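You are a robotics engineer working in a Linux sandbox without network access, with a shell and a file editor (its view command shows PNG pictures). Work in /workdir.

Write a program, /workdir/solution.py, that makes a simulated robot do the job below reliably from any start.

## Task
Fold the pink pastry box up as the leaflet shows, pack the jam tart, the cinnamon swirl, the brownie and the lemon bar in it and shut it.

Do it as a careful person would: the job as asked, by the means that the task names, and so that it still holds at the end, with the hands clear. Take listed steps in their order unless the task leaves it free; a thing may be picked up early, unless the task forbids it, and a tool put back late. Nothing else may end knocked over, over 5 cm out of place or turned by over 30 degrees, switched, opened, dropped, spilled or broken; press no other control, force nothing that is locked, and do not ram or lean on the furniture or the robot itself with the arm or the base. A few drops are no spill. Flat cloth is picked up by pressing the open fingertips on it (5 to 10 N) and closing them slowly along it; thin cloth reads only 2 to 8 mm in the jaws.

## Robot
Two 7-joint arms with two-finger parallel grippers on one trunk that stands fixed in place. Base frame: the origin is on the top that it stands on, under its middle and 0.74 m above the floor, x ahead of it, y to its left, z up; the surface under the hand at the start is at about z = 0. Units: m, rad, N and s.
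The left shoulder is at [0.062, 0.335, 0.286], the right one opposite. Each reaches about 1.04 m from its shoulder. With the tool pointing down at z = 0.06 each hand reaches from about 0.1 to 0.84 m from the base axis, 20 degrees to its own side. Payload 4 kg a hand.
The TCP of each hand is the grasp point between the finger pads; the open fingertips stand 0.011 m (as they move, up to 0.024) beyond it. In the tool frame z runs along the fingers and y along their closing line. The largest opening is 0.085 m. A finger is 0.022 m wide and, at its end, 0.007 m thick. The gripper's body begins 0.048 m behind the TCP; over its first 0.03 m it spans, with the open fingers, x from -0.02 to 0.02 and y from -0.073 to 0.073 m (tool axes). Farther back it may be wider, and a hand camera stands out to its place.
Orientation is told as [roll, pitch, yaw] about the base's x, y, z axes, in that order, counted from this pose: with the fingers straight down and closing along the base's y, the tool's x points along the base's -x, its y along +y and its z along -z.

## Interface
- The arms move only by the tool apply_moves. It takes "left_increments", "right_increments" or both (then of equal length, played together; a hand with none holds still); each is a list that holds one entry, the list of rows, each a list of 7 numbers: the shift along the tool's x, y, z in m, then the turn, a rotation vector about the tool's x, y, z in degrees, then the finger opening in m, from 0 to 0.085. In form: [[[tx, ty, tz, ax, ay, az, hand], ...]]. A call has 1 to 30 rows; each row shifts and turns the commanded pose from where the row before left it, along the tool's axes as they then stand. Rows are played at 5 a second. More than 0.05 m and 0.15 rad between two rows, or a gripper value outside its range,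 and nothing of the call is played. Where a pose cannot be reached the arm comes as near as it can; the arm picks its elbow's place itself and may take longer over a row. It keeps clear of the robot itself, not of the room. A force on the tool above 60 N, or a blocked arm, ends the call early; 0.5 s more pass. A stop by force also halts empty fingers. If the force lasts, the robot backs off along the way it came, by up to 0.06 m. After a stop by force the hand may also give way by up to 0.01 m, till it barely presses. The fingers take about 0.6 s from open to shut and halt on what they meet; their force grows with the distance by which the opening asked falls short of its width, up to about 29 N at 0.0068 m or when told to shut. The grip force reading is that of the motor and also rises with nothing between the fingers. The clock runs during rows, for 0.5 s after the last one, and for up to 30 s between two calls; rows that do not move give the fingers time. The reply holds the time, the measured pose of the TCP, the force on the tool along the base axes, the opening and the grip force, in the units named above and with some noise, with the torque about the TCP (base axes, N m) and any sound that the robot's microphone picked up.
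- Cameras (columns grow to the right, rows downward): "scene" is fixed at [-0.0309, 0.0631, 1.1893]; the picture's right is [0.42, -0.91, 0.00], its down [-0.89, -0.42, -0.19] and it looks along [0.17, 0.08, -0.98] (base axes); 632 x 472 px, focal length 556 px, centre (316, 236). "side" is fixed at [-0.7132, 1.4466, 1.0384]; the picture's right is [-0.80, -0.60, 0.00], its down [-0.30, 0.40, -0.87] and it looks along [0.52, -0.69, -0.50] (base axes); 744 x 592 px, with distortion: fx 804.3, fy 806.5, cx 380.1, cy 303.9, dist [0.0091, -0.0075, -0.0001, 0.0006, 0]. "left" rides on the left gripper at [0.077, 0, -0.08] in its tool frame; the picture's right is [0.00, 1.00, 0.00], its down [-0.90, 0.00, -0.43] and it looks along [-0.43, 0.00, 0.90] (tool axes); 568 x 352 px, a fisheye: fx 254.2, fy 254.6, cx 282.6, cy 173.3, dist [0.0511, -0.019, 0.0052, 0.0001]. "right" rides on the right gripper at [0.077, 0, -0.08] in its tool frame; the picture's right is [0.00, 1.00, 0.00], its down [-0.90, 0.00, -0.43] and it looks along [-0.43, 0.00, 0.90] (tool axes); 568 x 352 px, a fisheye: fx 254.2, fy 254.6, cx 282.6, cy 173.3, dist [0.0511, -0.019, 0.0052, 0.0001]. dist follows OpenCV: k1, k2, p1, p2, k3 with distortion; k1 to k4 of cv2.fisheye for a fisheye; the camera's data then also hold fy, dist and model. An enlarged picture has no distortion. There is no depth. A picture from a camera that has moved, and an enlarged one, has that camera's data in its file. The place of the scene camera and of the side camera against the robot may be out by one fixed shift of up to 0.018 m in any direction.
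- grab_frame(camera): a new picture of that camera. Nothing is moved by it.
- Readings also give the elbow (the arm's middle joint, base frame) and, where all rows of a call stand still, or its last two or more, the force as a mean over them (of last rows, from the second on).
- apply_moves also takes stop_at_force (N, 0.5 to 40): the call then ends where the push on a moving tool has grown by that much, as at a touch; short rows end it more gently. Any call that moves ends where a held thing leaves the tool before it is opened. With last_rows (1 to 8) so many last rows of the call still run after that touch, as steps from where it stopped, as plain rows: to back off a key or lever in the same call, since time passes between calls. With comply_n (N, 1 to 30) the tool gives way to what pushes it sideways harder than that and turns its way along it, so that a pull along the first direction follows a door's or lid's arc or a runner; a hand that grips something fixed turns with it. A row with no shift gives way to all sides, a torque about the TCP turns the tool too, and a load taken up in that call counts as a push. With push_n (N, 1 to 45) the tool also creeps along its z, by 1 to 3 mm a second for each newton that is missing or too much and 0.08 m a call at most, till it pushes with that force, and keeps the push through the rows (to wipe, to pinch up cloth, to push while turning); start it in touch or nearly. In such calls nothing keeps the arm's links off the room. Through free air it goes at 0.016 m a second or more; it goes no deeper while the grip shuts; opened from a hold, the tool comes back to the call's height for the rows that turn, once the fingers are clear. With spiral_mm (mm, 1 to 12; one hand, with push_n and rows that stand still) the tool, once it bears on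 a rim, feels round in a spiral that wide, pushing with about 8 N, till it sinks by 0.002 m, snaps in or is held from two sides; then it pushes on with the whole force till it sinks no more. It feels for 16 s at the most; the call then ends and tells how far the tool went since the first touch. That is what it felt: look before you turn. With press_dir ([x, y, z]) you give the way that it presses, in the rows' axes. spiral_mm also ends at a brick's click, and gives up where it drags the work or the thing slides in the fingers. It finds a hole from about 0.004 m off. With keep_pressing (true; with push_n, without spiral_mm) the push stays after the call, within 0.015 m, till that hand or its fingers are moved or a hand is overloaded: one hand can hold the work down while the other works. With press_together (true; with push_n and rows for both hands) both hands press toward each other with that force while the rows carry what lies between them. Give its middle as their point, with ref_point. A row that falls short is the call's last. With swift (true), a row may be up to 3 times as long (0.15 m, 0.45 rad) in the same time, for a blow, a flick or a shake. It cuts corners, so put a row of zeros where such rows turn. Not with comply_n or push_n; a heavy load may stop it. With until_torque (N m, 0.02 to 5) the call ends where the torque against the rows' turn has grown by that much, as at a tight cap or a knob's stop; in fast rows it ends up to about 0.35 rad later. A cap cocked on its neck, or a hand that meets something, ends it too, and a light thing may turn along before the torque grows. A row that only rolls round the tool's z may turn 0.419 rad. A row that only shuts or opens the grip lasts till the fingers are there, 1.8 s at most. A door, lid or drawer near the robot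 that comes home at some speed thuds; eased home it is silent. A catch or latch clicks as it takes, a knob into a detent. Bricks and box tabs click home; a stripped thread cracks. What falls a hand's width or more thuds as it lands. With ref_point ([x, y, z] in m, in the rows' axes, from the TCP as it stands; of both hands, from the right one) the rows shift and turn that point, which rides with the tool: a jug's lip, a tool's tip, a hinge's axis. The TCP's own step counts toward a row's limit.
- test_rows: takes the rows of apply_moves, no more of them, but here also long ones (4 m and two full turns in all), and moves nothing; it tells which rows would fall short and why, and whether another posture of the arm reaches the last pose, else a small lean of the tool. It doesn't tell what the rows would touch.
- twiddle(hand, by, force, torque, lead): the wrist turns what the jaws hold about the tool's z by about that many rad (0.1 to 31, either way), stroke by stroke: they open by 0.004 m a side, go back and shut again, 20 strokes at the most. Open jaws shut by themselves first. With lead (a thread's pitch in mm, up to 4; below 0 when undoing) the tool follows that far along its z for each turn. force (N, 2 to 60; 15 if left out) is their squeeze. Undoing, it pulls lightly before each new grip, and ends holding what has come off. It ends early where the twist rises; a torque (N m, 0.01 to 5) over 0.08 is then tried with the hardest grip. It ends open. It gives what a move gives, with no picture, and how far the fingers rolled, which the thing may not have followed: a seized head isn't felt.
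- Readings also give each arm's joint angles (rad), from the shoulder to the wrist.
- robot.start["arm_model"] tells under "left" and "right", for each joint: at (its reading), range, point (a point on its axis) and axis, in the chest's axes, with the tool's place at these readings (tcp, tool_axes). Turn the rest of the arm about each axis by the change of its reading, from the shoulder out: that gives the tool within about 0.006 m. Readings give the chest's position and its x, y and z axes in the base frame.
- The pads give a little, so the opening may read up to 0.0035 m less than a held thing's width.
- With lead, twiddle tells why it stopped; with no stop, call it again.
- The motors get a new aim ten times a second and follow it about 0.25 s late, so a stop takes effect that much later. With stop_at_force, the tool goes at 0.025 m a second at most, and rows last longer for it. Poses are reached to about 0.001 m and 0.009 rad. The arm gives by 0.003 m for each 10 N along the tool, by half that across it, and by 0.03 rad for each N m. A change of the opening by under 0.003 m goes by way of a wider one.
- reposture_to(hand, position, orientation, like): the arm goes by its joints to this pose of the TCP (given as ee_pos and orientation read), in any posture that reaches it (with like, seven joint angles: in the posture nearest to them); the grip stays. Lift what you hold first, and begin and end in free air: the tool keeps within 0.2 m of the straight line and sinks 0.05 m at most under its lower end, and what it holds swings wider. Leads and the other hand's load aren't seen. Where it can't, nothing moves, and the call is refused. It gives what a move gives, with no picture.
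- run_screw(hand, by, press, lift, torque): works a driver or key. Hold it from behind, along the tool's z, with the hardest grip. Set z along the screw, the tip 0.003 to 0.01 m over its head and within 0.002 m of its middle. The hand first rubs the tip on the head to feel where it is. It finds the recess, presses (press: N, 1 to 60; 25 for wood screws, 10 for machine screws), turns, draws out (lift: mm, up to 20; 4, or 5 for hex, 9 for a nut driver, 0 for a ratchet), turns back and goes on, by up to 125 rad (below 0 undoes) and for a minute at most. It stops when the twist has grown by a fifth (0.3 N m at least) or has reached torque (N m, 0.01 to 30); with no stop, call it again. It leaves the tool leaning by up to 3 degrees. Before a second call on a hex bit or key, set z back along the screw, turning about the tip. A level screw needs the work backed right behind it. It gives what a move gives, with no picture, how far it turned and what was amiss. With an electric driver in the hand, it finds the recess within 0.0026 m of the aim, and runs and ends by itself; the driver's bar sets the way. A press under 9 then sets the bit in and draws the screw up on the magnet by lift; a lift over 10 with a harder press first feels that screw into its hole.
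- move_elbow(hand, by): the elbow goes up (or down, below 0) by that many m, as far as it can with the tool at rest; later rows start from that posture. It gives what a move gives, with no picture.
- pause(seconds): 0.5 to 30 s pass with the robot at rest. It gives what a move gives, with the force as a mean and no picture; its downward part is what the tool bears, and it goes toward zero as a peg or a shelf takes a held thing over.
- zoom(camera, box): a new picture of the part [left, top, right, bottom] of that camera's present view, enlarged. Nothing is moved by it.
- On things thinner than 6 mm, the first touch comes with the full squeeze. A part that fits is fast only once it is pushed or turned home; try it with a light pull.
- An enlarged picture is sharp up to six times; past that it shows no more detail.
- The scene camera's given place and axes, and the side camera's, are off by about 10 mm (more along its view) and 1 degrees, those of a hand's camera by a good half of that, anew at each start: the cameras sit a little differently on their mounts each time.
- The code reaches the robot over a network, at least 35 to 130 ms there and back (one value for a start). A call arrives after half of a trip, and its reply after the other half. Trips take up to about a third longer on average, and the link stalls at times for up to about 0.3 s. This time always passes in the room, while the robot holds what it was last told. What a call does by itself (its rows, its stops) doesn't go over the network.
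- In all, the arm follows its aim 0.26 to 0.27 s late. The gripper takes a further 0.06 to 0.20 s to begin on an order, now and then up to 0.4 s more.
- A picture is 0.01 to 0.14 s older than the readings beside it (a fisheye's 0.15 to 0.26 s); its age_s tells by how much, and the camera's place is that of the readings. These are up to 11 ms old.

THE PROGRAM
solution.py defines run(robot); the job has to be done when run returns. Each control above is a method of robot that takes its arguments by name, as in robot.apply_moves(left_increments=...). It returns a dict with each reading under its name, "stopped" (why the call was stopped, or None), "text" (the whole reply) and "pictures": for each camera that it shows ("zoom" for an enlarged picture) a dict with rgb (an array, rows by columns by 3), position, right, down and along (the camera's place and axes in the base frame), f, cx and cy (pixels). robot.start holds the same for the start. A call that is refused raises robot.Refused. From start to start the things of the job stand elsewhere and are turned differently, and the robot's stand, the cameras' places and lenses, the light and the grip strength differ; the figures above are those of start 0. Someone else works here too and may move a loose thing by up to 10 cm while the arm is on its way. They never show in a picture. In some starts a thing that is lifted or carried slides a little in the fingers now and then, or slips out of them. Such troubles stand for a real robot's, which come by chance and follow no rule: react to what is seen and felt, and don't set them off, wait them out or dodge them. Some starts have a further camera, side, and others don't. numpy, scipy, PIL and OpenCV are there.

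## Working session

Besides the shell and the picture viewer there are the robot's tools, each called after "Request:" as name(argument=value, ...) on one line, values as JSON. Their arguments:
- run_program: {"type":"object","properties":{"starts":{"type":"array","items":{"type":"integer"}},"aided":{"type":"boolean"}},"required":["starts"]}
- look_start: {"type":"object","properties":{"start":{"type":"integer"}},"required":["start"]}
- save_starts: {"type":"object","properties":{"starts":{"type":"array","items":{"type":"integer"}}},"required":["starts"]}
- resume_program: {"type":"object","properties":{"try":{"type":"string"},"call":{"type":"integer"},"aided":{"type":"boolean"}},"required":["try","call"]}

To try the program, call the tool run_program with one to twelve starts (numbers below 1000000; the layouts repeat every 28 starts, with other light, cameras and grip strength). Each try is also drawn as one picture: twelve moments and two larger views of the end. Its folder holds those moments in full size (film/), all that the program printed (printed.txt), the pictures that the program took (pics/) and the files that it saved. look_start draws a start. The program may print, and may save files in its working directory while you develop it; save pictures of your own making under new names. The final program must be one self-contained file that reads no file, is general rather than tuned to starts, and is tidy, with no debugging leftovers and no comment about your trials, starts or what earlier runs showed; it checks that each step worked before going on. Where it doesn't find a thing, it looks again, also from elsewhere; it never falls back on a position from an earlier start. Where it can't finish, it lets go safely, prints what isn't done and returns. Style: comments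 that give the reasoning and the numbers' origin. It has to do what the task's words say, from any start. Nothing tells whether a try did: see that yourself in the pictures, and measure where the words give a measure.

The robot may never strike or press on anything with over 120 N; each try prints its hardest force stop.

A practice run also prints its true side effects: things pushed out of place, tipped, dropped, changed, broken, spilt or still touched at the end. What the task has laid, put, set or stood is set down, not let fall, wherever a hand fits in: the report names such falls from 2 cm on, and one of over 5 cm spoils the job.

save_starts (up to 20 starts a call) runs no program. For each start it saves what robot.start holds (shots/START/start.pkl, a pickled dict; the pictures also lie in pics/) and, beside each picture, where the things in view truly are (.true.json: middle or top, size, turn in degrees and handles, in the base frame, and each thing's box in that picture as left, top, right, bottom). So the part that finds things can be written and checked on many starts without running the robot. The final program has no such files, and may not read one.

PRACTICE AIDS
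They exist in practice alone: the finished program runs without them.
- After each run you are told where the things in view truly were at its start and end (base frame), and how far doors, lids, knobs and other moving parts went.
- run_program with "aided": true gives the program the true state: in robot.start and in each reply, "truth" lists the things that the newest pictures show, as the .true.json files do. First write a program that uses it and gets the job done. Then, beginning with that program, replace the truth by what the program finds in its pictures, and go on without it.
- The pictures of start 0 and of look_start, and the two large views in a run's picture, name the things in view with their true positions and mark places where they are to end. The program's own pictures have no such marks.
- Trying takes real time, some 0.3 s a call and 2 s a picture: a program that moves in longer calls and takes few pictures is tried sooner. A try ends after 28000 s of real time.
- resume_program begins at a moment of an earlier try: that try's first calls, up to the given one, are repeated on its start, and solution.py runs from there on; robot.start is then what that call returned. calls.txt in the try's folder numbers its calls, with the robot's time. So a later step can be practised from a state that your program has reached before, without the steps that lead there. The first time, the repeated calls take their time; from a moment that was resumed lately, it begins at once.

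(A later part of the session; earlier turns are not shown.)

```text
truly, parts that move: pink pastry box lid flap turns from 90 (shut) to 0 (open) degrees: 0 at the start, -3.3 to 119.2 on the way, 69.9 at the end; pink pastry box right lid wing turns from 90 (shut) to 0 (open) degrees: 0 at the start, 0 to 151 on the way, 89.5 at the end; pink pastry box lid turns from 90 (shut) to 0 (open) degrees: 0 at the start, -0.5 to 86.7 on the way, 46 at the end; pink pastry box left lid wing turns from 90 (shut) to 0 (open) degrees: 0 at the start, 0 to 148.7 on the way, 87.4 at the end; pink pastry box right back ear turns from 90 (shut) to 0 (open) degrees: 0 at the start, -20.4 to 137.3 on the way, 80.8 at the end; pink pastry box back wall turns from 90 (shut) to 0 (open) degrees: -0 at the start, -0.1 to 84 on the way, 15.5 at the end; pink pastry box left back ear turns from 90 (shut) to 0 (open) degrees: 0 at the start, -9.1 to 136.3 on the way, 80 at the end; pink pastry box left side turns from 90 (shut) to 0 (open) degrees: -0 at the start, -0 to 142.2 on the way, 89 at the end
While trying to shut the lid: the right hand met something.
While trying to shut the lid: the lid stands at only 22 degrees.
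While trying to shut the lid: the lid stands at only 35 degrees.
While trying to shut the lid: the lid stands at only 37 degrees.
While trying to shut the lid: the lid stands at only 38 degrees.
While trying to shut the lid: the lid stands at only 42 degrees.
Not done: shut the lid.

start 118: the program ran to its end; ended at 1403 s after 588 calls; force stops 0; side effects: none; picture: runs/056_start118/film.png
truly, at the start (base frame, m): pink pastry box middle [0.214, -0.008, 0.001], turned -92.0 degrees; jam tart middle [0.354, -0.253, 0.018], turned 130.0 degrees; pink pastry box inside top [0.215, -0.008, 0.002], turned -92.0 degrees; cinnamon swirl middle [0.297, -0.191, 0.019], turned 170.0 degrees; brownie middle [0.28, -0.311, 0.018], turned 138.0 degrees; lemon bar middle [0.225, -0.249, 0.018], turned 50.0 degrees; pink pastry box lid flap middle [0.485, -0.02, 0.001], turned to 0.0 degrees (shut 90.0, open 0.0); pink pastry box lid middle [0.399, -0.016, 0.001], turned to 0.0 degrees (shut 90.0, open 0.0); pink pastry box left lid wing middle [0.406, 0.082, 0.001], turned to 0.0 degrees (shut 90.0, open 0.0); pink pastry box right lid wing middle [0.398, -0.114, 0.001], turned to -0.0 degrees (shut 90.0, open 0.0); serving slate middle [0.29, -0.251, 0.005], turned 130.0 degrees; pink pastry box back wall middle [0.308, -0.012, 0.001], turned to 0.0 degrees (shut 90.0, open 0.0); pink pastry box left back ear middle [0.312, 0.095, 0.001], turned to 0.0 degrees (shut 90.0, open 0.0); pink pastry box right back ear middle [0.303, -0.12, 0.001], turned to -0.0 degrees (shut 90.0, open 0.0)
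truly, at the end (base frame, m): pink pastry box middle [0.227, -0.049, 0.001], turned -62.0 degrees; jam tart middle [0.269, -0.067, 0.011], turned 29.0 degrees; pink pastry box inside top [0.228, -0.048, 0.002], turned -62.0 degrees; cinnamon swirl middle [0.246, -0.01, 0.011], turned -153.0 degrees; brownie middle [0.195, -0.016, 0.011], turned 104.0 degrees; lemon bar middle [0.219, -0.068, 0.011], turned -77.0 degrees; pink pastry box wall top middle [0.169, -0.079, 0.055], turned to 88.4 degrees (shut 90.0, open 0.0); pink pastry box lid flap middle [0.175, -0.076, 0.032], turned to 87.6 degrees (shut 90.0, open 0.0); pink pastry box front wall middle [0.167, -0.08, 0.028], turned to 89.5 degrees (shut 90.0, open 0.0); pink pastry box inner wall middle [0.172, -0.077, 0.029], turned to 90.9 degrees (shut 90.0, open 0.0); pink pastry box lid middle [0.232, -0.046, 0.055], turned to 92.2 degrees (shut 90.0, open 0.0); pink pastry box right front ear middle [0.193, -0.125, 0.028], turned to 89.6 degrees (shut 90.0, open 0.0); pink pastry box left front ear middle [0.145, -0.033, 0.028], turned to 89.6 degrees (shut 90.0, open 0.0); pink pastry box right lid wing middle [0.265, -0.116, 0.034], turned to 89.4 degrees (shut 90.0, open 0.0); pink pastry box right side middle [0.264, -0.121, 0.028], turned to 89.4 degrees (shut 90.0, open 0.0); pink pastry box right back ear middle [0.309, -0.065, 0.028], turned to 89.5 degrees (shut 90.0, open 0.0)
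truly, parts that move: pink pastry box lid flap turns from 90 (shut) to 0 (open) degrees: 0 at the start, -1.8 to 117.2 on the way, 87.6 at the end; pink pastry box lid turns from 90 (shut) to 0 (open) degrees: 0 at the start, -0.6 to 92.5 on the way, 92.2 at the end; pink pastry box left lid wing turns from 90 (shut) to 0 (open) degrees: 0 at the start, 0 to 149.3 on the way, 88.1 at the end; pink pastry box right lid wing turns from 90 (shut) to 0 (open) degrees: -0 at the start, -0 to 150.9 on the way, 89.4 at the end; pink pastry box back wall turns from 90 (shut) to 0 (open) degrees: 0 at the start, -0.1 to 90.5 on the way, 87.8 at the end; pink pastry box left back ear turns from 90 (shut) to 0 (open) degrees: 0 at the start, -14.2 to 141.7 on the way, 89.5 at the end; pink pastry box right back ear turns from 90 (shut) to 0 (open) degrees: -0 at the start, -13.5 to 140.7 on the way, 89.5 at the end; pink pastry box right side turns from 90 (shut) to 0 (open) degrees: -0.1 at the start, -0.2 to 144.4 on the way, 89.4 at the end
While trying to put up the sides: the left side stands at only -1 degrees.
While trying to pack the pastries: the brownie is not where it was.
The box is folded, packed and shut.

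start 119: the program ran to its end; ended at 1394 s after 602 calls; force stops 0; side effects: none; picture: runs/056_start119/film.png
truly, at the start (base frame, m): pink pastry box middle [0.222, 0.17, 0.001], turned -122.0 degrees; jam tart middle [0.288, -0.164, 0.017], turned -105.0 degrees; pink pastry box inside top [0.223, 0.17, 0.002], turned -122.0 degrees; cinnamon swirl middle [0.27, -0.246, 0.017], turned -65.0 degrees; brownie middle [0.378, -0.19, 0.017], turned -97.0 degrees; lemon bar middle [0.359, -0.271, 0.017], turned 175.0 degrees; pink pastry box lid middle [0.378, 0.073, 0.001], turned to 0.0 degrees (shut 90.0, open 0.0); pink pastry box back wall middle [0.302, 0.12, 0.001], turned to -0.0 degrees (shut 90.0, open 0.0); pink pastry box right lid wing middle [0.33, -0.012, 0.001], turned to 0.0 degrees (shut 90.0, open 0.0); pink pastry box lid flap middle [0.452, 0.027, 0.001], turned to 0.0 degrees (shut 90.0, open 0.0); pink pastry box left lid wing middle [0.433, 0.154, 0.001], turned to 0.0 degrees (shut 90.0, open 0.0); serving slate middle [0.323, -0.217, 0.004], turned -105.0 degrees; pink pastry box right back ear middle [0.244, 0.029, 0.001], turned to 0.0 degrees (shut 90.0, open 0.0); pink pastry box left back ear middle [0.358, 0.212, 0.001], turned to 0.0 degrees (shut 90.0, open 0.0); pink pastry box right side middle [0.165, 0.078, 0.001], turned to -0.0 degrees (shut 90.0, open 0.0); pink pastry box left side middle [0.279, 0.262, 0.001], turned to -0.0 degrees (shut 90.0, open 0.0)
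truly, at the end (base frame, m): pink pastry box middle [0.536, -0.003, 0.001], turned 177.0 degrees; jam tart middle [0.505, -0.027, 0.011], turned 64.0 degrees; cinnamon swirl middle [0.561, -0.04, 0.011], turned 159.0 degrees; brownie middle [0.577, 0.005, 0.011], turned 161.0 degrees; lemon bar middle [0.523, 0.015, 0.011], turned -18.0 degrees; pink pastry box wall top middle [0.54, 0.062, 0.055], turned to 88.8 degrees (shut 90.0, open 0.0); pink pastry box lid flap middle [0.54, 0.055, 0.033], turned to 87.9 degrees (shut 90.0, open 0.0); pink pastry box front wall middle [0.54, 0.064, 0.028], turned to 89.5 degrees (shut 90.0, open 0.0); pink pastry box inner wall middle [0.54, 0.059, 0.029], turned to 90.4 degrees (shut 90.0, open 0.0); pink pastry box left front ear middle [0.592, 0.059, 0.028], turned to 89.6 degrees (shut 90.0, open 0.0); pink pastry box right front ear middle [0.488, 0.064, 0.028], turned to 89.6 degrees (shut 90.0, open 0.0); pink pastry box lid middle [0.536, -0.009, 0.055], turned to 92.0 degrees (shut 90.0, open 0.0); pink pastry box left lid wing middle [0.614, -0.01, 0.035], turned to 88.1 degrees (shut 90.0, open 0.0); pink pastry box right lid wing middle [0.459, -0.001, 0.035], turned to 89.4 degrees (shut 90.0, open 0.0); pink pastry box left side middle [0.618, -0.008, 0.028], turned to 89.4 degrees (shut 90.0, open 0.0); pink pastry box right side middle [0.455, 0.001, 0.028], turned to 89.4 degrees (shut 90.0, open 0.0)
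truly, parts that move: pink pastry box lid turns from 90 (shut) to 0 (open) degrees: 0 at the start, -0.7 to 92.5 on the way, 92 at the end; pink pastry box back wall turns from 90 (shut) to 0 (open) degrees: -0 at the start, -0.3 to 90.5 on the way, 87.8 at the end; pink pastry box right lid wing turns from 90 (shut) to 0 (open) degrees: 0 at the start, 0 to 151.3 on the way, 89.4 at the end; pink pastry box lid flap turns from 90 (shut) to 0 (open) degrees: 0 at the start, -2 to 122.5 on the way, 87.9 at the end; pink pastry box left lid wing turns from 90 (shut) to 0 (open) degrees: 0 at the start, 0 to 149.1 on the way, 88.1 at the end; pink pastry box right back ear turns from 90 (shut) to 0 (open) degrees: 0 at the start, -14.9 to 141 on the way, 89.5 at the end; pink pastry box left back ear turns from 90 (shut) to 0 (open) degrees: 0 at the start, -12.8 to 144.6 on the way, 89.5 at the end; pink pastry box right side turns from 90 (shut) to 0 (open) degrees: -0 at the start, -0 to 145.1 on the way, 89.4 at the end
While trying to raise the back wall: the right arm would fall short.
While trying to pack the pastries: the brownie is not where it was.
While trying to pack the pastries: the lemon bar is not where it was.
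While trying to pack the pastries: the cinnamon swirl is not where it was.
While trying to pack the pastries: the jam tart is not where it was.
The box is folded, packed and shut.

start 120: the program ran to its end; ended at 1160 s after 515 calls; force stops 0; side effects: none; picture: runs/056_start120/film.png
truly, at the start (base frame, m): pink pastry box middle [0.385, 0.121, 0.001], turned -154.0 degrees; jam tart middle [0.235, -0.275, 0.017], turned 27.0 degrees; pink pastry box inside top [0.385, 0.12, 0.002], turned -154.0 degrees; cinnamon swirl middle [0.309, -0.234, 0.017], turned 67.0 degrees; brownie middle [0.195, -0.19, 0.017], turned 35.0 degrees; lemon bar middle [0.268, -0.151, 0.017], turned -53.0 degrees; pink pastry box back wall middle [0.426, 0.036, 0.001], turned to -0.0 degrees (shut 90.0, open 0.0); pink pastry box left back ear middle [0.522, 0.084, 0.001], turned to 0.0 degrees (shut 90.0, open 0.0); pink pastry box left side middle [0.482, 0.168, 0.001], turned to -0.0 degrees (shut 90.0, open 0.0); pink pastry box lid flap middle [0.502, -0.123, 0.001], turned to 0.0 degrees (shut 90.0, open 0.0); pink pastry box lid middle [0.465, -0.045, 0.001], turned to 0.0 degrees (shut 90.0, open 0.0); pink pastry box left lid wing middle [0.555, -0.006, 0.001], turned to 0.0 degrees (shut 90.0, open 0.0); pink pastry box front wall middle [0.344, 0.206, 0.001], turned to -0.0 degrees (shut 90.0, open 0.0); pink pastry box left front ear middle [0.441, 0.253, 0.001], turned to -0.0 degrees (shut 90.0, open 0.0); serving slate middle [0.251, -0.213, 0.004], turned 27.0 degrees; pink pastry box right lid wing middle [0.378, -0.091, 0.001], turned to 0.0 degrees (shut 90.0, open 0.0)
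truly, at the end (base frame, m): pink pastry box middle [0.256, 0.077, 0.001], turned -55.0 degrees; jam tart middle [0.301, 0.066, 0.011], turned 135.0 degrees; cinnamon swirl middle [0.268, 0.118, 0.011], turned 112.0 degrees; brownie middle [0.221, 0.108, 0.011], turned 110.0 degrees; lemon bar middle [0.252, 0.058, 0.011], turned -69.0 degrees; pink pastry box wall top middle [0.203, 0.04, 0.055], turned to 90.1 degrees (shut 90.0, open 0.0); pink pastry box lid flap middle [0.208, 0.043, 0.032], turned to 87.5 degrees (shut 90.0, open 0.0); pink pastry box front wall middle [0.201, 0.038, 0.028], turned to 89.5 degrees (shut 90.0, open 0.0); pink pastry box inner wall middle [0.205, 0.041, 0.028], turned to 89.1 degrees (shut 90.0, open 0.0); pink pastry box left front ear middle [0.173, 0.082, 0.028], turned to 89.6 degrees (shut 90.0, open 0.0); pink pastry box right front ear middle [0.233, -0.003, 0.028], turned to 89.6 degrees (shut 90.0, open 0.0); pink pastry box lid middle [0.26, 0.081, 0.055], turned to 92.4 degrees (shut 90.0, open 0.0); pink pastry box left lid wing middle [0.212, 0.142, 0.034], turned to 88.2 degrees (shut 90.0, open 0.0); pink pastry box left side middle [0.209, 0.144, 0.028], turned to 89.4 degrees (shut 90.0, open 0.0); pink pastry box right side middle [0.303, 0.011, 0.028], turned to 89.4 degrees (shut 90.0, open 0.0); pink pastry box back wall middle [0.311, 0.117, 0.028], turned to 87.8 degrees (shut 90.0, open 0.0)
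truly, parts that move: pink pastry box back wall turns from 90 (shut) to 0 (open) degrees: -0 at the start, -0.7 to 90.5 on the way, 87.8 at the end; pink pastry box left back ear turns from 90 (shut) to 0 (open) degrees: 0 at the start, -14.7 to 141.3 on the way, 89.5 at the end; pink pastry box left side turns from 90 (shut) to 0 (open) degrees: -0 at the start, -0 to 145 on the way, 89.4 at the end; pink pastry box lid flap turns from 90 (shut) to 0 (open) degrees: 0 at the start, -2 to 115.7 on the way, 87.5 at the end; pink pastry box lid turns from 90 (shut) to 0 (open) degrees: 0 at the start, -0.6 to 92.5 on the way, 92.4 at the end; pink pastry box left lid wing turns from 90 (shut) to 0 (open) degrees: 0 at the start, 0 to 149.9 on the way, 88.2 at the end; pink pastry box front wall turns from 90 (shut) to 0 (open) degrees: -0 at the start, -0 to 90.5 on the way, 89.5 at the end; pink pastry box left front ear turns from 90 (shut) to 0 (open) degrees: -0 at the start, -14.7 to 142.4 on the way, 89.6 at the end
The box is folded, packed and shut.

start 123: the program ran to its end; ended at 1272 s after 555 calls; force stops 0; side effects: none; picture: runs/056_start123/film.png
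truly, at the start (base frame, m): pink pastry box middle [0.246, 0.163, 0.001], turned 44.0 degrees; jam tart middle [0.261, -0.271, 0.017], turned 24.0 degrees; pink pastry box inside top [0.245, 0.164, 0.002], turned 44.0 degrees; cinnamon swirl middle [0.336, -0.234, 0.017], turned 64.0 degrees; brownie middle [0.224, -0.185, 0.017], turned 32.0 degrees; lemon bar middle [0.299, -0.149, 0.017], turned -56.0 degrees; pink pastry box inner wall middle [0.352, 0.054, 0.001], turned to -0.0 degrees (shut 90.0, open 0.0); pink pastry box wall top middle [0.332, 0.074, 0.001], turned to -0.0 degrees (shut 90.0, open 0.0); pink pastry box right front ear middle [0.389, 0.171, 0.001], turned to -0.0 degrees (shut 90.0, open 0.0); pink pastry box front wall middle [0.312, 0.095, 0.001], turned to -0.0 degrees (shut 90.0, open 0.0); pink pastry box left front ear middle [0.234, 0.021, 0.001], turned to -0.0 degrees (shut 90.0, open 0.0); pink pastry box right side middle [0.323, 0.238, 0.001], turned to -0.0 degrees (shut 90.0, open 0.0); serving slate middle [0.28, -0.211, 0.004], turned 24.0 degrees; pink pastry box left side middle [0.168, 0.088, 0.001], turned to -0.0 degrees (shut 90.0, open 0.0); pink pastry box right back ear middle [0.258, 0.305, 0.001], turned to 0.0 degrees (shut 90.0, open 0.0); pink pastry box back wall middle [0.18, 0.231, 0.001], turned to -0.0 degrees (shut 90.0, open 0.0)
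truly, at the end (base frame, m): pink pastry box middle [0.486, -0.136, 0.001], turned 4.0 degrees; jam tart middle [0.518, -0.106, 0.011], turned 71.0 degrees; pink pastry box inside top [0.486, -0.135, 0.002], turned 4.0 degrees; cinnamon swirl middle [0.457, -0.103, 0.011], turned 167.0 degrees; brownie middle [0.44, -0.153, 0.011], turned 169.0 degrees; lemon bar middle [0.501, -0.151, 0.011], turned 168.0 degrees; pink pastry box wall top middle [0.491, -0.201, 0.055], turned to 89.1 degrees (shut 90.0, open 0.0); pink pastry box lid flap middle [0.49, -0.195, 0.032], turned to 87.7 degrees (shut 90.0, open 0.0); pink pastry box front wall middle [0.491, -0.203, 0.028], turned to 89.5 degrees (shut 90.0, open 0.0); pink pastry box inner wall middle [0.491, -0.198, 0.028], turned to 90.2 degrees (shut 90.0, open 0.0); pink pastry box left front ear middle [0.439, -0.205, 0.028], turned to 89.6 degrees (shut 90.0, open 0.0); pink pastry box lid middle [0.485, -0.131, 0.055], turned to 92.1 degrees (shut 90.0, open 0.0); pink pastry box right front ear middle [0.543, -0.197, 0.028], turned to 89.6 degrees (shut 90.0, open 0.0); pink pastry box left lid wing middle [0.408, -0.14, 0.035], turned to 89.2 degrees (shut 90.0, open 0.0); pink pastry box left side middle [0.405, -0.143, 0.028], turned to 89.4 degrees (shut 90.0, open 0.0); pink pastry box left back ear middle [0.428, -0.076, 0.028], turned to 89.5 degrees (shut 90.0, open 0.0)
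truly, parts that move: pink pastry box inner wall turns from 90 (shut) to 0 (open) degrees: -0 at the start, -0 to 105.4 on the way, 90.2 at the end; pink pastry box wall top turns from 90 (shut) to 0 (open) degrees: -0 at the start, -0 to 102.3 on the way, 89.1 at the end; pink pastry box right front ear turns from 90 (shut) to 0 (open) degrees: -0 at the start, -17.8 to 141.5 on the way, 89.6 at the end; pink pastry box front wall turns from 90 (shut) to 0 (open) degrees: -0 at the start, -0.1 to 90.5 on the way, 89.5 at the end; pink pastry box left front ear turns from 90 (shut) to 0 (open) degrees: -0 at the start, -14.1 to 143.7 on the way, 89.6 at the end; pink pastry box right side turns from 90 (shut) to 0 (open) degrees: -0 at the start, -0 to 145.6 on the way, 89.8 at the end; pink pastry box left side turns from 90 (shut) to 0 (open) degrees: -0 at the start, -0 to 144.7 on the way, 89.4 at the end; pink pastry box right back ear turns from 90 (shut) to 0 (open) degrees: 0 at the start, -17.8 to 138.3 on the way, 89.5 at the end
While trying to raise the back wall: the left arm would fall short.
The box is folded, packed and shut.
```

View /workdir/runs/056_start117/film.png

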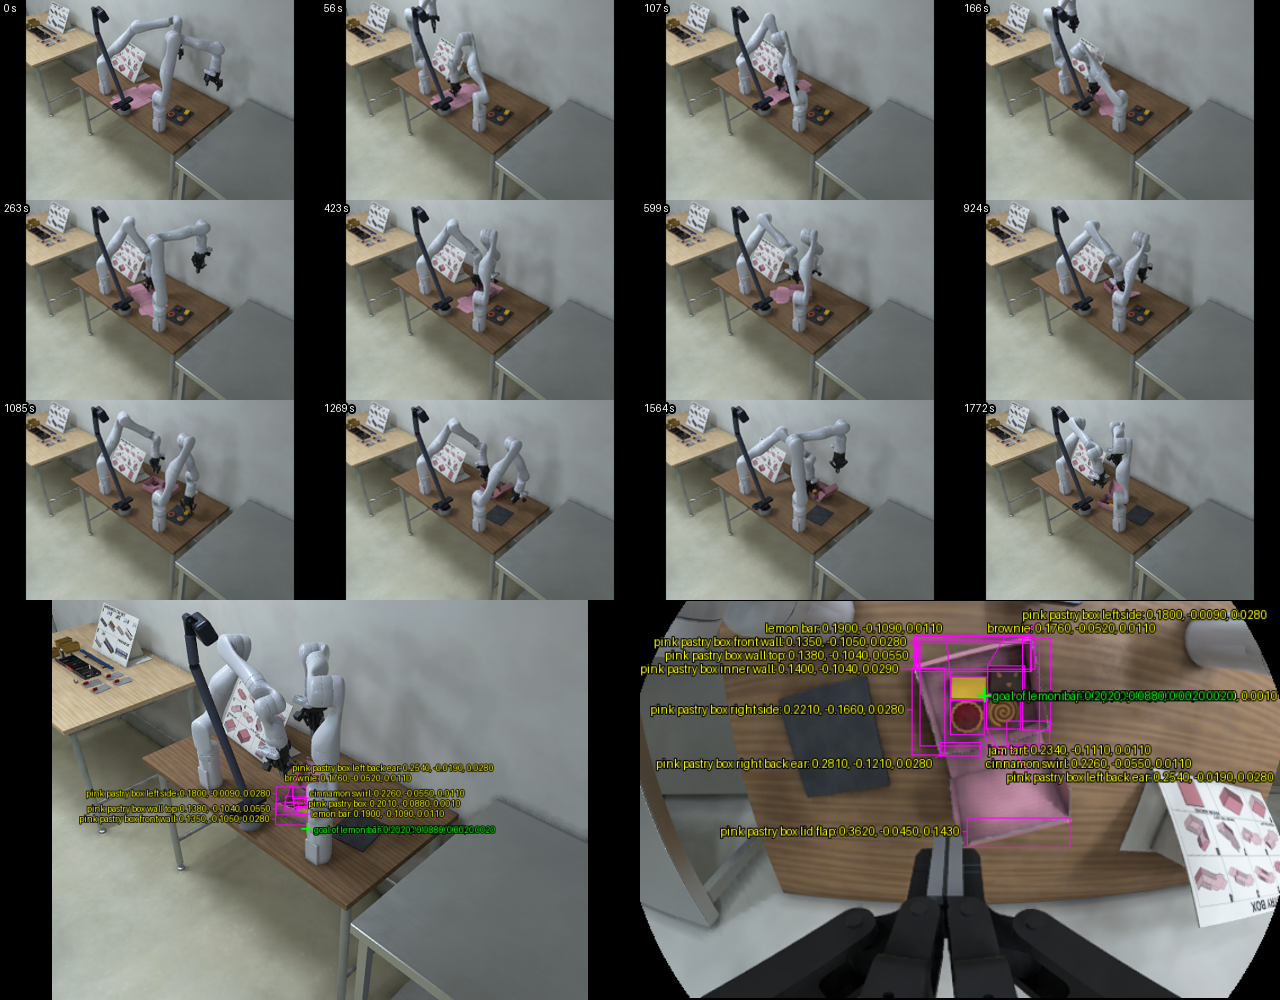

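```bash
cd /workdir && cp -r src dev/src_056 && cp solution.py dev/solution_056.py && ls runs/056_start117 runs/056_start117/film | head -40; ls runs/056_start117/pics | wc -l; sed -n '1,5p' runs/056_start117/calls.txt | cut -c1-200; cat src/f_folds.py
```

```text
runs/056_start117:
calls.txt
film
film.png
pics
printed.txt
solution.py

runs/056_start117/film:
00_0s.png
01_56s.png
02_107s.png
03_166s.png
04_263s.png
05_423s.png
06_599s.png
07_924s.png
08_1085s.png
09_1269s.png
10_1564s.png
11_1772s.png
308
1 1.4 s apply_moves
2 2.6 s apply_moves
3 5.6 s apply_moves
4 5.7 s grab_frame
5 8.3 s apply_moves


# ---------------------------------------------------------------------------- the folds

def peak_for(rest):
    """Card springs back: bent to an angle for some seconds, it rests at 0.65 of it less 8.5."""
    return (rest + 8.5) / 0.65


def holds_at(*spots):
    """Ways to stand a fingertip on one of the spots of the card."""
    return [fingertip((*spot, CARD + FINGER_HALF_WIDTH * abs(heading(lean)[1])), face, lean)[None]
            for spot in spots for lean in (0, 12, -12, 22, -22) for face in range(0, 360, 45)]


class Fold:
    """A job for two hands, told in the box frame. The holder's fingertip pins the box as one of
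    holds has it, in line with the worker's push, or the blank would spin. Each of paths is one
    way for the worker. result has the angles to expect; the first is checked against least,
    by a camera above the spot vantage, from where the panel stands out against the table."""

    HOLD_FORCE = 15   # with friction of 0.4 to 0.5 on both faces, this bears the worker's 5 N twice over
    REHEARSED = 30    # so many poses of the path are tested beforehand, with the holder in place

    def __init__(self, holds, paths, result, least, vantage):
        self.holds, self.paths, self.result, self.least, self.vantage = holds, paths, result, least, vantage
        self.panel = next(iter(result))
        # Pressing the lid to the table rears the tray up, by the back wall's angle.
        self.pins_lid = holds[0][0, Y] > PANELS["lid"][1][0][1]

    def options(self, job):
        """Both hands hover, the holder sinks, the worker sinks, works and rises, the holder rises.
        Holds are left out in which the hand would touch the worker or a wall that stands."""
        angles, height = job.box.angles, job.hover_height()
        walls = border_points((0, 0, 0), changed(angles, [INDEX["back wall"], INDEX["lid"]], 0))
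        walls = walls[walls[:, 2] > 20]
        angles[INDEX[self.panel]] = max(angles[INDEX[self.panel]], 25)
        angles[INDEX["base"]] = self.pins_lid * angles[INDEX["back wall"]]
        for path in self.paths:
            first, last = changed(path[[0, -1]], Z, height)
            work, holds = np.array([first, first, *path, last, last]), []
            few = np.r_[0, 1, np.linspace(2, len(path) + 1, 7).round().astype(int), -2, -1]
            for hold in self.holds:
                run = hold[np.minimum(np.arange(-2, len(work) - 2).clip(0), len(hold) - 1)]
                run[[0, -1], Z] = height
                balls = hand_balls(run)
                to_walls = (length(balls[1, :, None] - walls) - RADII[HAND, None]).min(initial=np.inf)
                gap = min(gap_between(balls, hand_balls(work)).min(), to_walls if len(hold) == 1 else np.inf)
                if gap > 0:
                    holds.append((5 * max(0, 10 - gap) + 8 * max(0, abs(hold[0, LEAN]) - 12), run[few]))
            for arm in job.arms:
                yield Option(arm, work[few], holds, angles, 0, (self, path))

    def outcomes(self, box):
        """What may come of a try, in steps from the result back to how the box is now."""
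        return [{name: angle + share * (box.angle(name) - angle) for name, angle in self.result.items()}
                for share in np.linspace(0, 1, 6)]

    def done(self, job):
        return job.box.angle(self.panel) >= self.least

    def try_harder(self, box):
        """Called when the fold has fallen short of least."""


class PushUp(Fold):
    """Lift a flat panel's edge by friction, then push the panel up and over with the shut fingers."""

    GUARD = 14   # a crease takes 5 N at the most

    def __init__(self, holds, hinge, out, radius, result, least, dwell=8):
        self.hinge, self.out, self.radius, self.dwell = np.array(hinge, float), out, radius, dwell
        # From within, a panel that is half up has the outline of a flat one; so that is seen from without.
        half_up = len(result) == 1 and max(result.values()) < 55
        super().__init__(holds, [], result, least, self.hinge + (30 if half_up else -70) * heading(out))
        self.plan(peak_for(result[self.panel]))

    def at(self, away, height):
        return front_edge((*(self.hinge + away * heading(self.out)), height), self.out + 180)

    def plan(self, peak):
        self.peak, r = min(peak, 165), self.radius
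        arc = [self.at(*(0.74 * r * heading(a) + (0, CARD / 2) + CARD / 2 * heading(a - 90)))
               for a in np.linspace(50, self.peak, 9)]
        # A level push would jam on an edge that is lifted so little, so the finger rises with it.
        ramp_up = [self.at(a * r, b * r) for a, b in ((0.97, 0.06), (0.83, 0.28), (0.66, 0.45))]
        self.set_strokes([self.at(r + 7, 3), *ramp_up, *arc], [*arc[-2:2:-1], self.at(r + 7, 0.7 * r)])

    def set_strokes(self, *strokes):
        """The worker's path, in runs of poses; it dwells between them, for the crease to set."""
        path = np.vstack(strokes)
        self.paths, self.dwells = [path, flipped(path)], np.cumsum([len(stroke) for stroke in strokes[:-1]])

    def try_harder(self, box):
        if box.angle(self.panel) > 0.7 * self.least:
            self.plan(self.peak + (self.result[self.panel] - box.angle(self.panel)) / 0.65)

    def lying(self, box):
        # From 20 degrees on, the finger's path meets the edge well above the finger's end.
        return box.angle(self.panel) < 20

    def lift_edge(self, job, worker, start):
        """Stand beside the edge, press on it with 5 N and take it along an arc to 55 degrees,
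        from where it springs back to about 25."""
        out = np.append(heading(self.out + job.box.place[2]), 0)
        worker.touch_down(0)
        edge = job.in_base(self.at(self.radius, 0))
        for _ in range(3):
            beyond = (worker.pose - edge)[:3] @ out
            if not worker.feel(-out * (beyond + 9), 5):
                raise Trouble(f"the edge of the {self.panel} is not where it was seen")
            if (worker.pose - edge)[:3] @ out < 3:
                break
        worker.play([worker.pose] * 3, push=-5 * out)
        for first, last in ((0, 15), (15, 35), (35, 55)):
            # Rows of 1.6 mm let the push keep up. The first push is level, lest it lift off.
            job.swing(worker, out, self.radius, first, last, -5, 1.6, (first + last) / 2 if first else 0)
        job.move(worker, [changed(start, Z, start[Z] + 0.8 * self.radius)], step=15, settle=True)

    def perform(self, job, holder, worker, path):
        job.descend(worker, path[0])
        if self.lying(job.box):
            self.lift_edge(job, worker, path[0])
            job.move(worker, path[:1], step=15)
        *strokes, retreat = np.split(path, self.dwells)
        for stroke in strokes:
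            job.move(worker, stroke, step=8, guard=self.GUARD)
            job.link.wait(self.dwell)
        job.move(worker, retreat, step=15)


class RaiseFront(PushUp):
    """The front wall is three panels in a row, which all bend as their far edge is pushed up.
    The two creases of its top are only 5 mm apart, and whichever gives first takes nearly all of
    a fold. That must be the outer one, or the inner wall ends up too high for its slots. So the
    first stroke ends with the finger's flat end on the wall's top, which bends that crease alone.
    The second stands the wall itself up, so that the inner wall will clear the ears."""

    GUARD = 30

    def __init__(self):
        super().__init__(holds_at((0, 55)), (0, -124), -90, 55,
                         {"front wall": 50, "wall top": 52, "inner wall": 8}, 40)

    def plan(self, peak):
        first = [(-186, 3), (-179, 3), (-172, 13), (-155, 31), (-135, 52), (-110, 66), (-85, 74), (-60, 78),
                 (-45, 74), (-52, 68), (-58, 60), (-58, 53)]
        second = [(-55, 78), (-140, 78), (-140, 22), (-112, 22), (-88, 34), (-67, 38)]
        self.peak = peak
        self.set_strokes(*([front_edge((0, v, z), 90) for v, z in way] for way in (first, second, [(-135, 38)])))

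    def lying(self, box):
        return box.angle("front wall") + box.angle("wall top") < 15


class RollFront(Fold):
    """With open fingers, stand the front wall up, take the inner wall over the ears and down, and
    squeeze it home. A hard squeeze would hold its two tabs up by friction; light ones, each with
    a stroke downward, work them into their slots. A push on the wall's top then clicks them in."""

    # v of the inner and of the outer finger, and the height of their ends. The way in depends on
    # how the front stands: just raised, sprung back from an earlier try, or upright but loose.
    RAISED = [(-135, -195, 65), (-92, -152, 76), (-56, -116, 77), (-42, -108, 68), (-38, -104, 54), (-34, -98, 44)]
    SPRUNG = [(-46, -116, 33), (-26, -94, 42), (-12, -80, 48), (-2, -69, 49), (-34, -69, 47)]
    OVER = [(-34, -70, 44), (-36, -69, 28), (-42, -69, 17)]
    SQUEEZE = [(-48, -68.5, 18), (-64, -68.5, 18), (-64, -68.5, 13), (-48, -68.5, 13)]

    def __init__(self):
        result = {"front wall": 90, "wall top": 88, "inner wall": 91, "right side": 89.5, "left side": 89.5,
                  "right front ear": 90, "left front ear": 90}
        super().__init__(holds_at((0, 55)), [], result, 80, (0, -20))
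        self.clicked = False

    @staticmethod
    def straddle(way, face):
        return np.array([fingertip((0, (inner + outer) / 2, z), face, grip=inner - outer) for inner, outer, z in way])

    def options(self, job):
        bent = job.box.angle("wall top") + job.box.angle("inner wall")
        way = (self.RAISED + self.OVER if bent < 80 else self.SPRUNG + self.OVER if bent < 160 else [])
        self.paths = [self.straddle(way + self.SQUEEZE, face) for face in (0, 180)]
        return super().options(job)

    def perform(self, job, holder, worker, path):
        clicks, face = job.link.clicks, path[0, YAW]
        squeeze, top = self.straddle(self.SQUEEZE, face), fingertip((0, -64.5, WALL + 12), face)
        job.descend(worker, path[0])
        for pose in path[1:-len(squeeze)]:
            job.move(worker, [pose], step=6, guard=25)
        for _ in range(3):
            for pose in [*squeeze] * 3:
                job.move(worker, [pose], step=2, settle=True)
            job.move(worker, [changed(top, GRIP, squeeze[0, GRIP])], settle=True)
            worker.set_jaws(0)
            worker.feel(-14 * UP, 3)
            worker.press(15)
            self.clicked = job.link.clicks > clicks
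            if self.clicked:
                return
            if worker.tip()[2] < WALL - 2:
                break
            job.move(worker, [top, changed(top, GRIP, squeeze[0, GRIP])], settle=True)
            job.move(worker, squeeze[:1], step=5, guard=10)
        raise Trouble("the tabs have not clicked")

    def outcomes(self, box):
        sprung = ((89, 75, 105), (44, 30, 5), (48, 42, 28), (45, 52, 48), (50, 52, 65))
        return [self.result] + [{**dict.fromkeys(self.result, 85), **dict(zip(self.result, a))} for a in sprung]

    def done(self, job):
        if self.clicked:
            job.box.expect_angles(self.result, 0.7)   # locked, all of these are rigid
        return self.clicked


class FoldEar(Fold):
    """Sweep an ear round its upright crease. sign is +1 on the right, end +1 at the back. At the
    front the side is not locked yet and would give way to a high push, so there the hand turns
    with the ear, leans back and touches with its very tip, low down. At the back the fingers
    reach in only so far that their joints pass over the ear, and may face any way."""

    def __init__(self, sign, end):
        self.sign, self.end = sign, end
        name = f"{'right' if sign > 0 else 'left'} {'back' if end > 0 else 'front'} ear"
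        spots = [(-45, 50), (-25, 50)] if end < 0 else [(-45, 10), (-45, -12), (-22, -25)]
        super().__init__(holds_at(*np.multiply(spots, (sign, 1))), [], {name: 86}, 74, (35 * sign, 40 * end))
        # The sweep leaves the side leaning out by some 12 degrees, with the ear's tip raised into
        # the inner wall's way. Pushed upright once, it stays within 5 degrees.
        way = ((100, -95, 15), (108, -62, 30), (108, -45, 36), (81, -45, 36), (100, -45, 36))
        self.nudge = [front_edge((u * sign, v, z), -90 - 90 * sign, 12) for u, v, z in way]
        self.plan(peak_for(86))

    def at(self, angle, face, outside=0):
        sense = self.sign * self.end
        along = 90 * self.end + sense * angle
        push = along + 90 * sense
        spot = (81 * self.sign, 64.5 * self.end) + 38 * heading(along) - (1 + outside) * heading(push)
        if face is None:
            return front_edge((*spot, 12), push, 12)
        girth = abs(heading(push - face)) @ (FINGER_HALF_WIDTH, 13)   # the shut fingers are 22 by 26
        return fingertip((*(spot - girth * heading(push)), 26), face)

    def plan(self, peak):
        self.peak, self.paths = min(peak, 155), []
        for face in [None] if self.end < 0 else range(0, 180, 45):
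            sweep = [self.at(angle, face) for angle in np.linspace(0, self.peak, 21)]
            path = np.array([self.at(0, face, 22), *sweep, *sweep[-2:6:-1], *(self.nudge if self.end < 0 else [])])
            self.paths += [path, flipped(path)]

    def try_harder(self, box):
        if box.angle(self.panel) > 0.7 * self.least:
            self.plan(self.peak + 8)

    def perform(self, job, holder, worker, path):
        job.descend(worker, path[0])
        job.move(worker, path[1:22], step=6, guard=16)
        job.link.wait(8)
        job.move(worker, path[22:], step=12)


class RaiseBack(Fold):
    """Take the raised flap between the fingers and swing lid and back wall up as one, pulling
    outward so that the crease between them stays straight. That crease must stay stiff until
    the end, or the lid folds instead of lifting the wall. The lid is then laid back, for its
    wings are folded lying and the box is packed from above."""

    RADIUS = 181   # from the back crease to the flap's
    # The pull comes to lift the tray about its front edge. The holder stands half as far from
    # that edge, so its push outweighs the pull twice over.
    PULL, HOLD_FORCE = 4.5, 20

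    def __init__(self, holds, top, end, flap):
        self.top, self.end, self.swung = top, end, False
        arc = [(67, 44) + self.RADIUS * heading(a) for a in (top / 3, 2 * top / 3, top, top / 2, end)]
        way = [(260, 24, 60), (256, 30, 40), (249, 42, 12), (248.5, 44, 0)] + [(v, z, 0) for v, z in arc]
        paths = [np.array([(0, v, z, face, 0, grip) for v, z, grip in way], float) for face in (0, 180)]
        # No part of the holder may be where the lid comes to stand.
        holds = [hold for hold in holds if (hand_balls(hold)[..., 1] + RADII[HAND]).max() < 58]
        super().__init__(holds, paths, {"back wall": 15, "flap": flap}, 0, (0, 130))

    def perform(self, job, holder, worker, path):
        job.descend(worker, path[0])
        job.move(worker, path[1:4], step=3)
        worker.set_jaws(0)
        if not 0.9 < worker.jaws() < 5:
            raise Trouble("the flap is not between the fingers")
        out = np.append(heading(90 + job.box.place[2]), 0)
        for first in range(0, self.top, 15):
            job.swing(worker, out, self.RADIUS, first, first + 15, self.PULL, 8, first + 7.5)
        job.link.wait(6 if self.end else 3)
        self.swung = worker.jaws() > 0.9
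        for first in range(self.top, self.end, -15):
            job.swing(worker, out, self.RADIUS, first, first - 15, self.PULL, 8, first - 7.5)
        worker.set_jaws(40)

    def done(self, job):
        return self.swung


class LiftLid(RaiseBack):
    """To shut the lid, a finger must get under its end. If a fallen pastry has pressed it to the
    table, the back wall is bent up once more, but only halfway, which spares the flap's fold."""

    PULL = 2.5   # the holder has to stand on the front wall now, where it bears less

    def __init__(self):
        super().__init__([np.array([Shut.at_front(-62, WALL + CARD)] * 2)], 45, 15, 62)

    def done(self, job):
        return job.box.angle("back wall") + 0.7 * job.box.angle("lid") > 9


class Shut(Fold):
    """The worker gets behind the lid and swings it up and over, while the holder stands on the
    front wall. The holder then bends the flap in past that wall, and the lid is pressed home.
    The flap, sprung outward, keeps it shut by rubbing on the wall."""

    HOLD_FORCE, REHEARSED = 12, 9
    # Angles of back wall and lid, how far below the lid's end the finger is, and its lean.
    RISE = [(16, 4, 38, 15), (24, 6, 32, 15), (35, 8, 26, 15), (48, 10, 22, 15), (62, 10, 24, 15),
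            (76, 10, 30, 15), (88, 10, 37, 14)]

    def __init__(self):
        rise = [(67, 0) + WALL * heading(wall) + 127 * heading(wall + lid) - below * heading(90 - lean)
                for wall, lid, below, lean in self.RISE]
        self.rise = [front_edge((0, 268, 12), -90, 12), front_edge((0, 244, 12), -90, 15)]
        self.rise += [front_edge((0, *spot), -90, way[3]) for spot, way in zip(rise, self.RISE)]
        path = np.array(self.rise + [self.on_lid(45, 90), self.on_lid(62, 50), self.on_lid(95, 60)])
        hold = np.array([self.at_front(-62, WALL + CARD)] * len(self.rise) + [self.at_front(-105, 66)])
        super().__init__([hold], [path], {"lid": 92, "back wall": 88, "flap": 87}, 85, (0, -40))

    @staticmethod
    def at_front(v, z):
        return front_edge((0, v, z), 90, 12)

    @staticmethod
    def on_lid(angle, radius):
        spot = (67, WALL + 1.5) + radius * heading(90 + angle) + CARD / 2 * heading(angle)
        return front_edge((0, *spot), -90, 14)

    def perform(self, job, holder, worker, path):
        job.descend(worker, path[0])
        job.move(worker, path[1:2], step=5)
        job.move(worker, self.rise[2:], step=8, guard=16)
        job.move(worker, [self.on_lid(a, 90) for a in (15, 30, 38)], step=4, guard=16)
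        job.move(holder, [self.at_front(-64, 62), self.at_front(-105, 66)], settle=True)
        job.move(worker, [self.on_lid(*spot) for spot in ((45, 90), (52, 85), (58, 70), (62, 50))], step=4)
        job.move(holder, [self.at_front(*spot) for spot in ((-85, 66), (-75, 62), (-65, 59), (-57, 58))], step=3)
        job.move(worker, [self.on_lid(a, 50) for a in range(66, 83, 4)], step=2)
        job.move(holder, [self.at_front(-75, 62), self.at_front(-105, 80)])
        job.move(worker, [self.on_lid(86, 60)], step=3)
        worker.play(worker.line([job.in_base(self.on_lid(95, 60))], 2), stop_at_force=8)
        job.link.wait(4)


def leaflet_steps():
    """The leaflet's steps 2 to 8, each a set of folds that may be done in any order."""
    def side(sign, name):
        result = {f"{name} side": 87, f"{name} front ear": -4, f"{name} back ear": -4}
        return PushUp(holds_at((-58 * sign, 0), (-42 * sign, 0)), (81 * sign, 0), 90 - 90 * sign, 54, result, 78)

    def wing(sign, name):
        return PushUp(holds_at((-55 * sign, 190), (-42 * sign, 190)), (77.6 * sign, 200), 90 - 90 * sign, 45.4, {f"{name} wing": 90}, 83)

    hands = ((1, "right"), (-1, "left"))
    # The flap is first bent just enough to serve as a handle. Later it is left short of square,
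    # since its spring is what holds the lid shut.
    handle = PushUp(holds_at((0, 160)), (0, 248), 90, 46, {"flap": 45}, 30, dwell=3)
    flap = PushUp(holds_at((0, 140)), (0, 248), 90, 46, {"flap": 68}, 61)
    return [("put up the sides", [side(*hand) for hand in hands]),
            ("fold in the front ears", [FoldEar(sign, -1) for sign, _ in hands]),
            ("raise the front wall", [RaiseFront()]),
            ("lock the inner wall", [RollFront()]),
            ("fold in the back ears", [FoldEar(sign, 1) for sign, _ in hands]),
            ("get hold of the lid", [handle]),
            ("raise the back wall", [RaiseBack(holds_at((0, 0), (-25, 0), (25, 0)), 90, 0, 38)]),
            ("fold the lid's wings", [wing(*hand) for hand in hands]),
            ("fold the lid's flap", [flap])]
```

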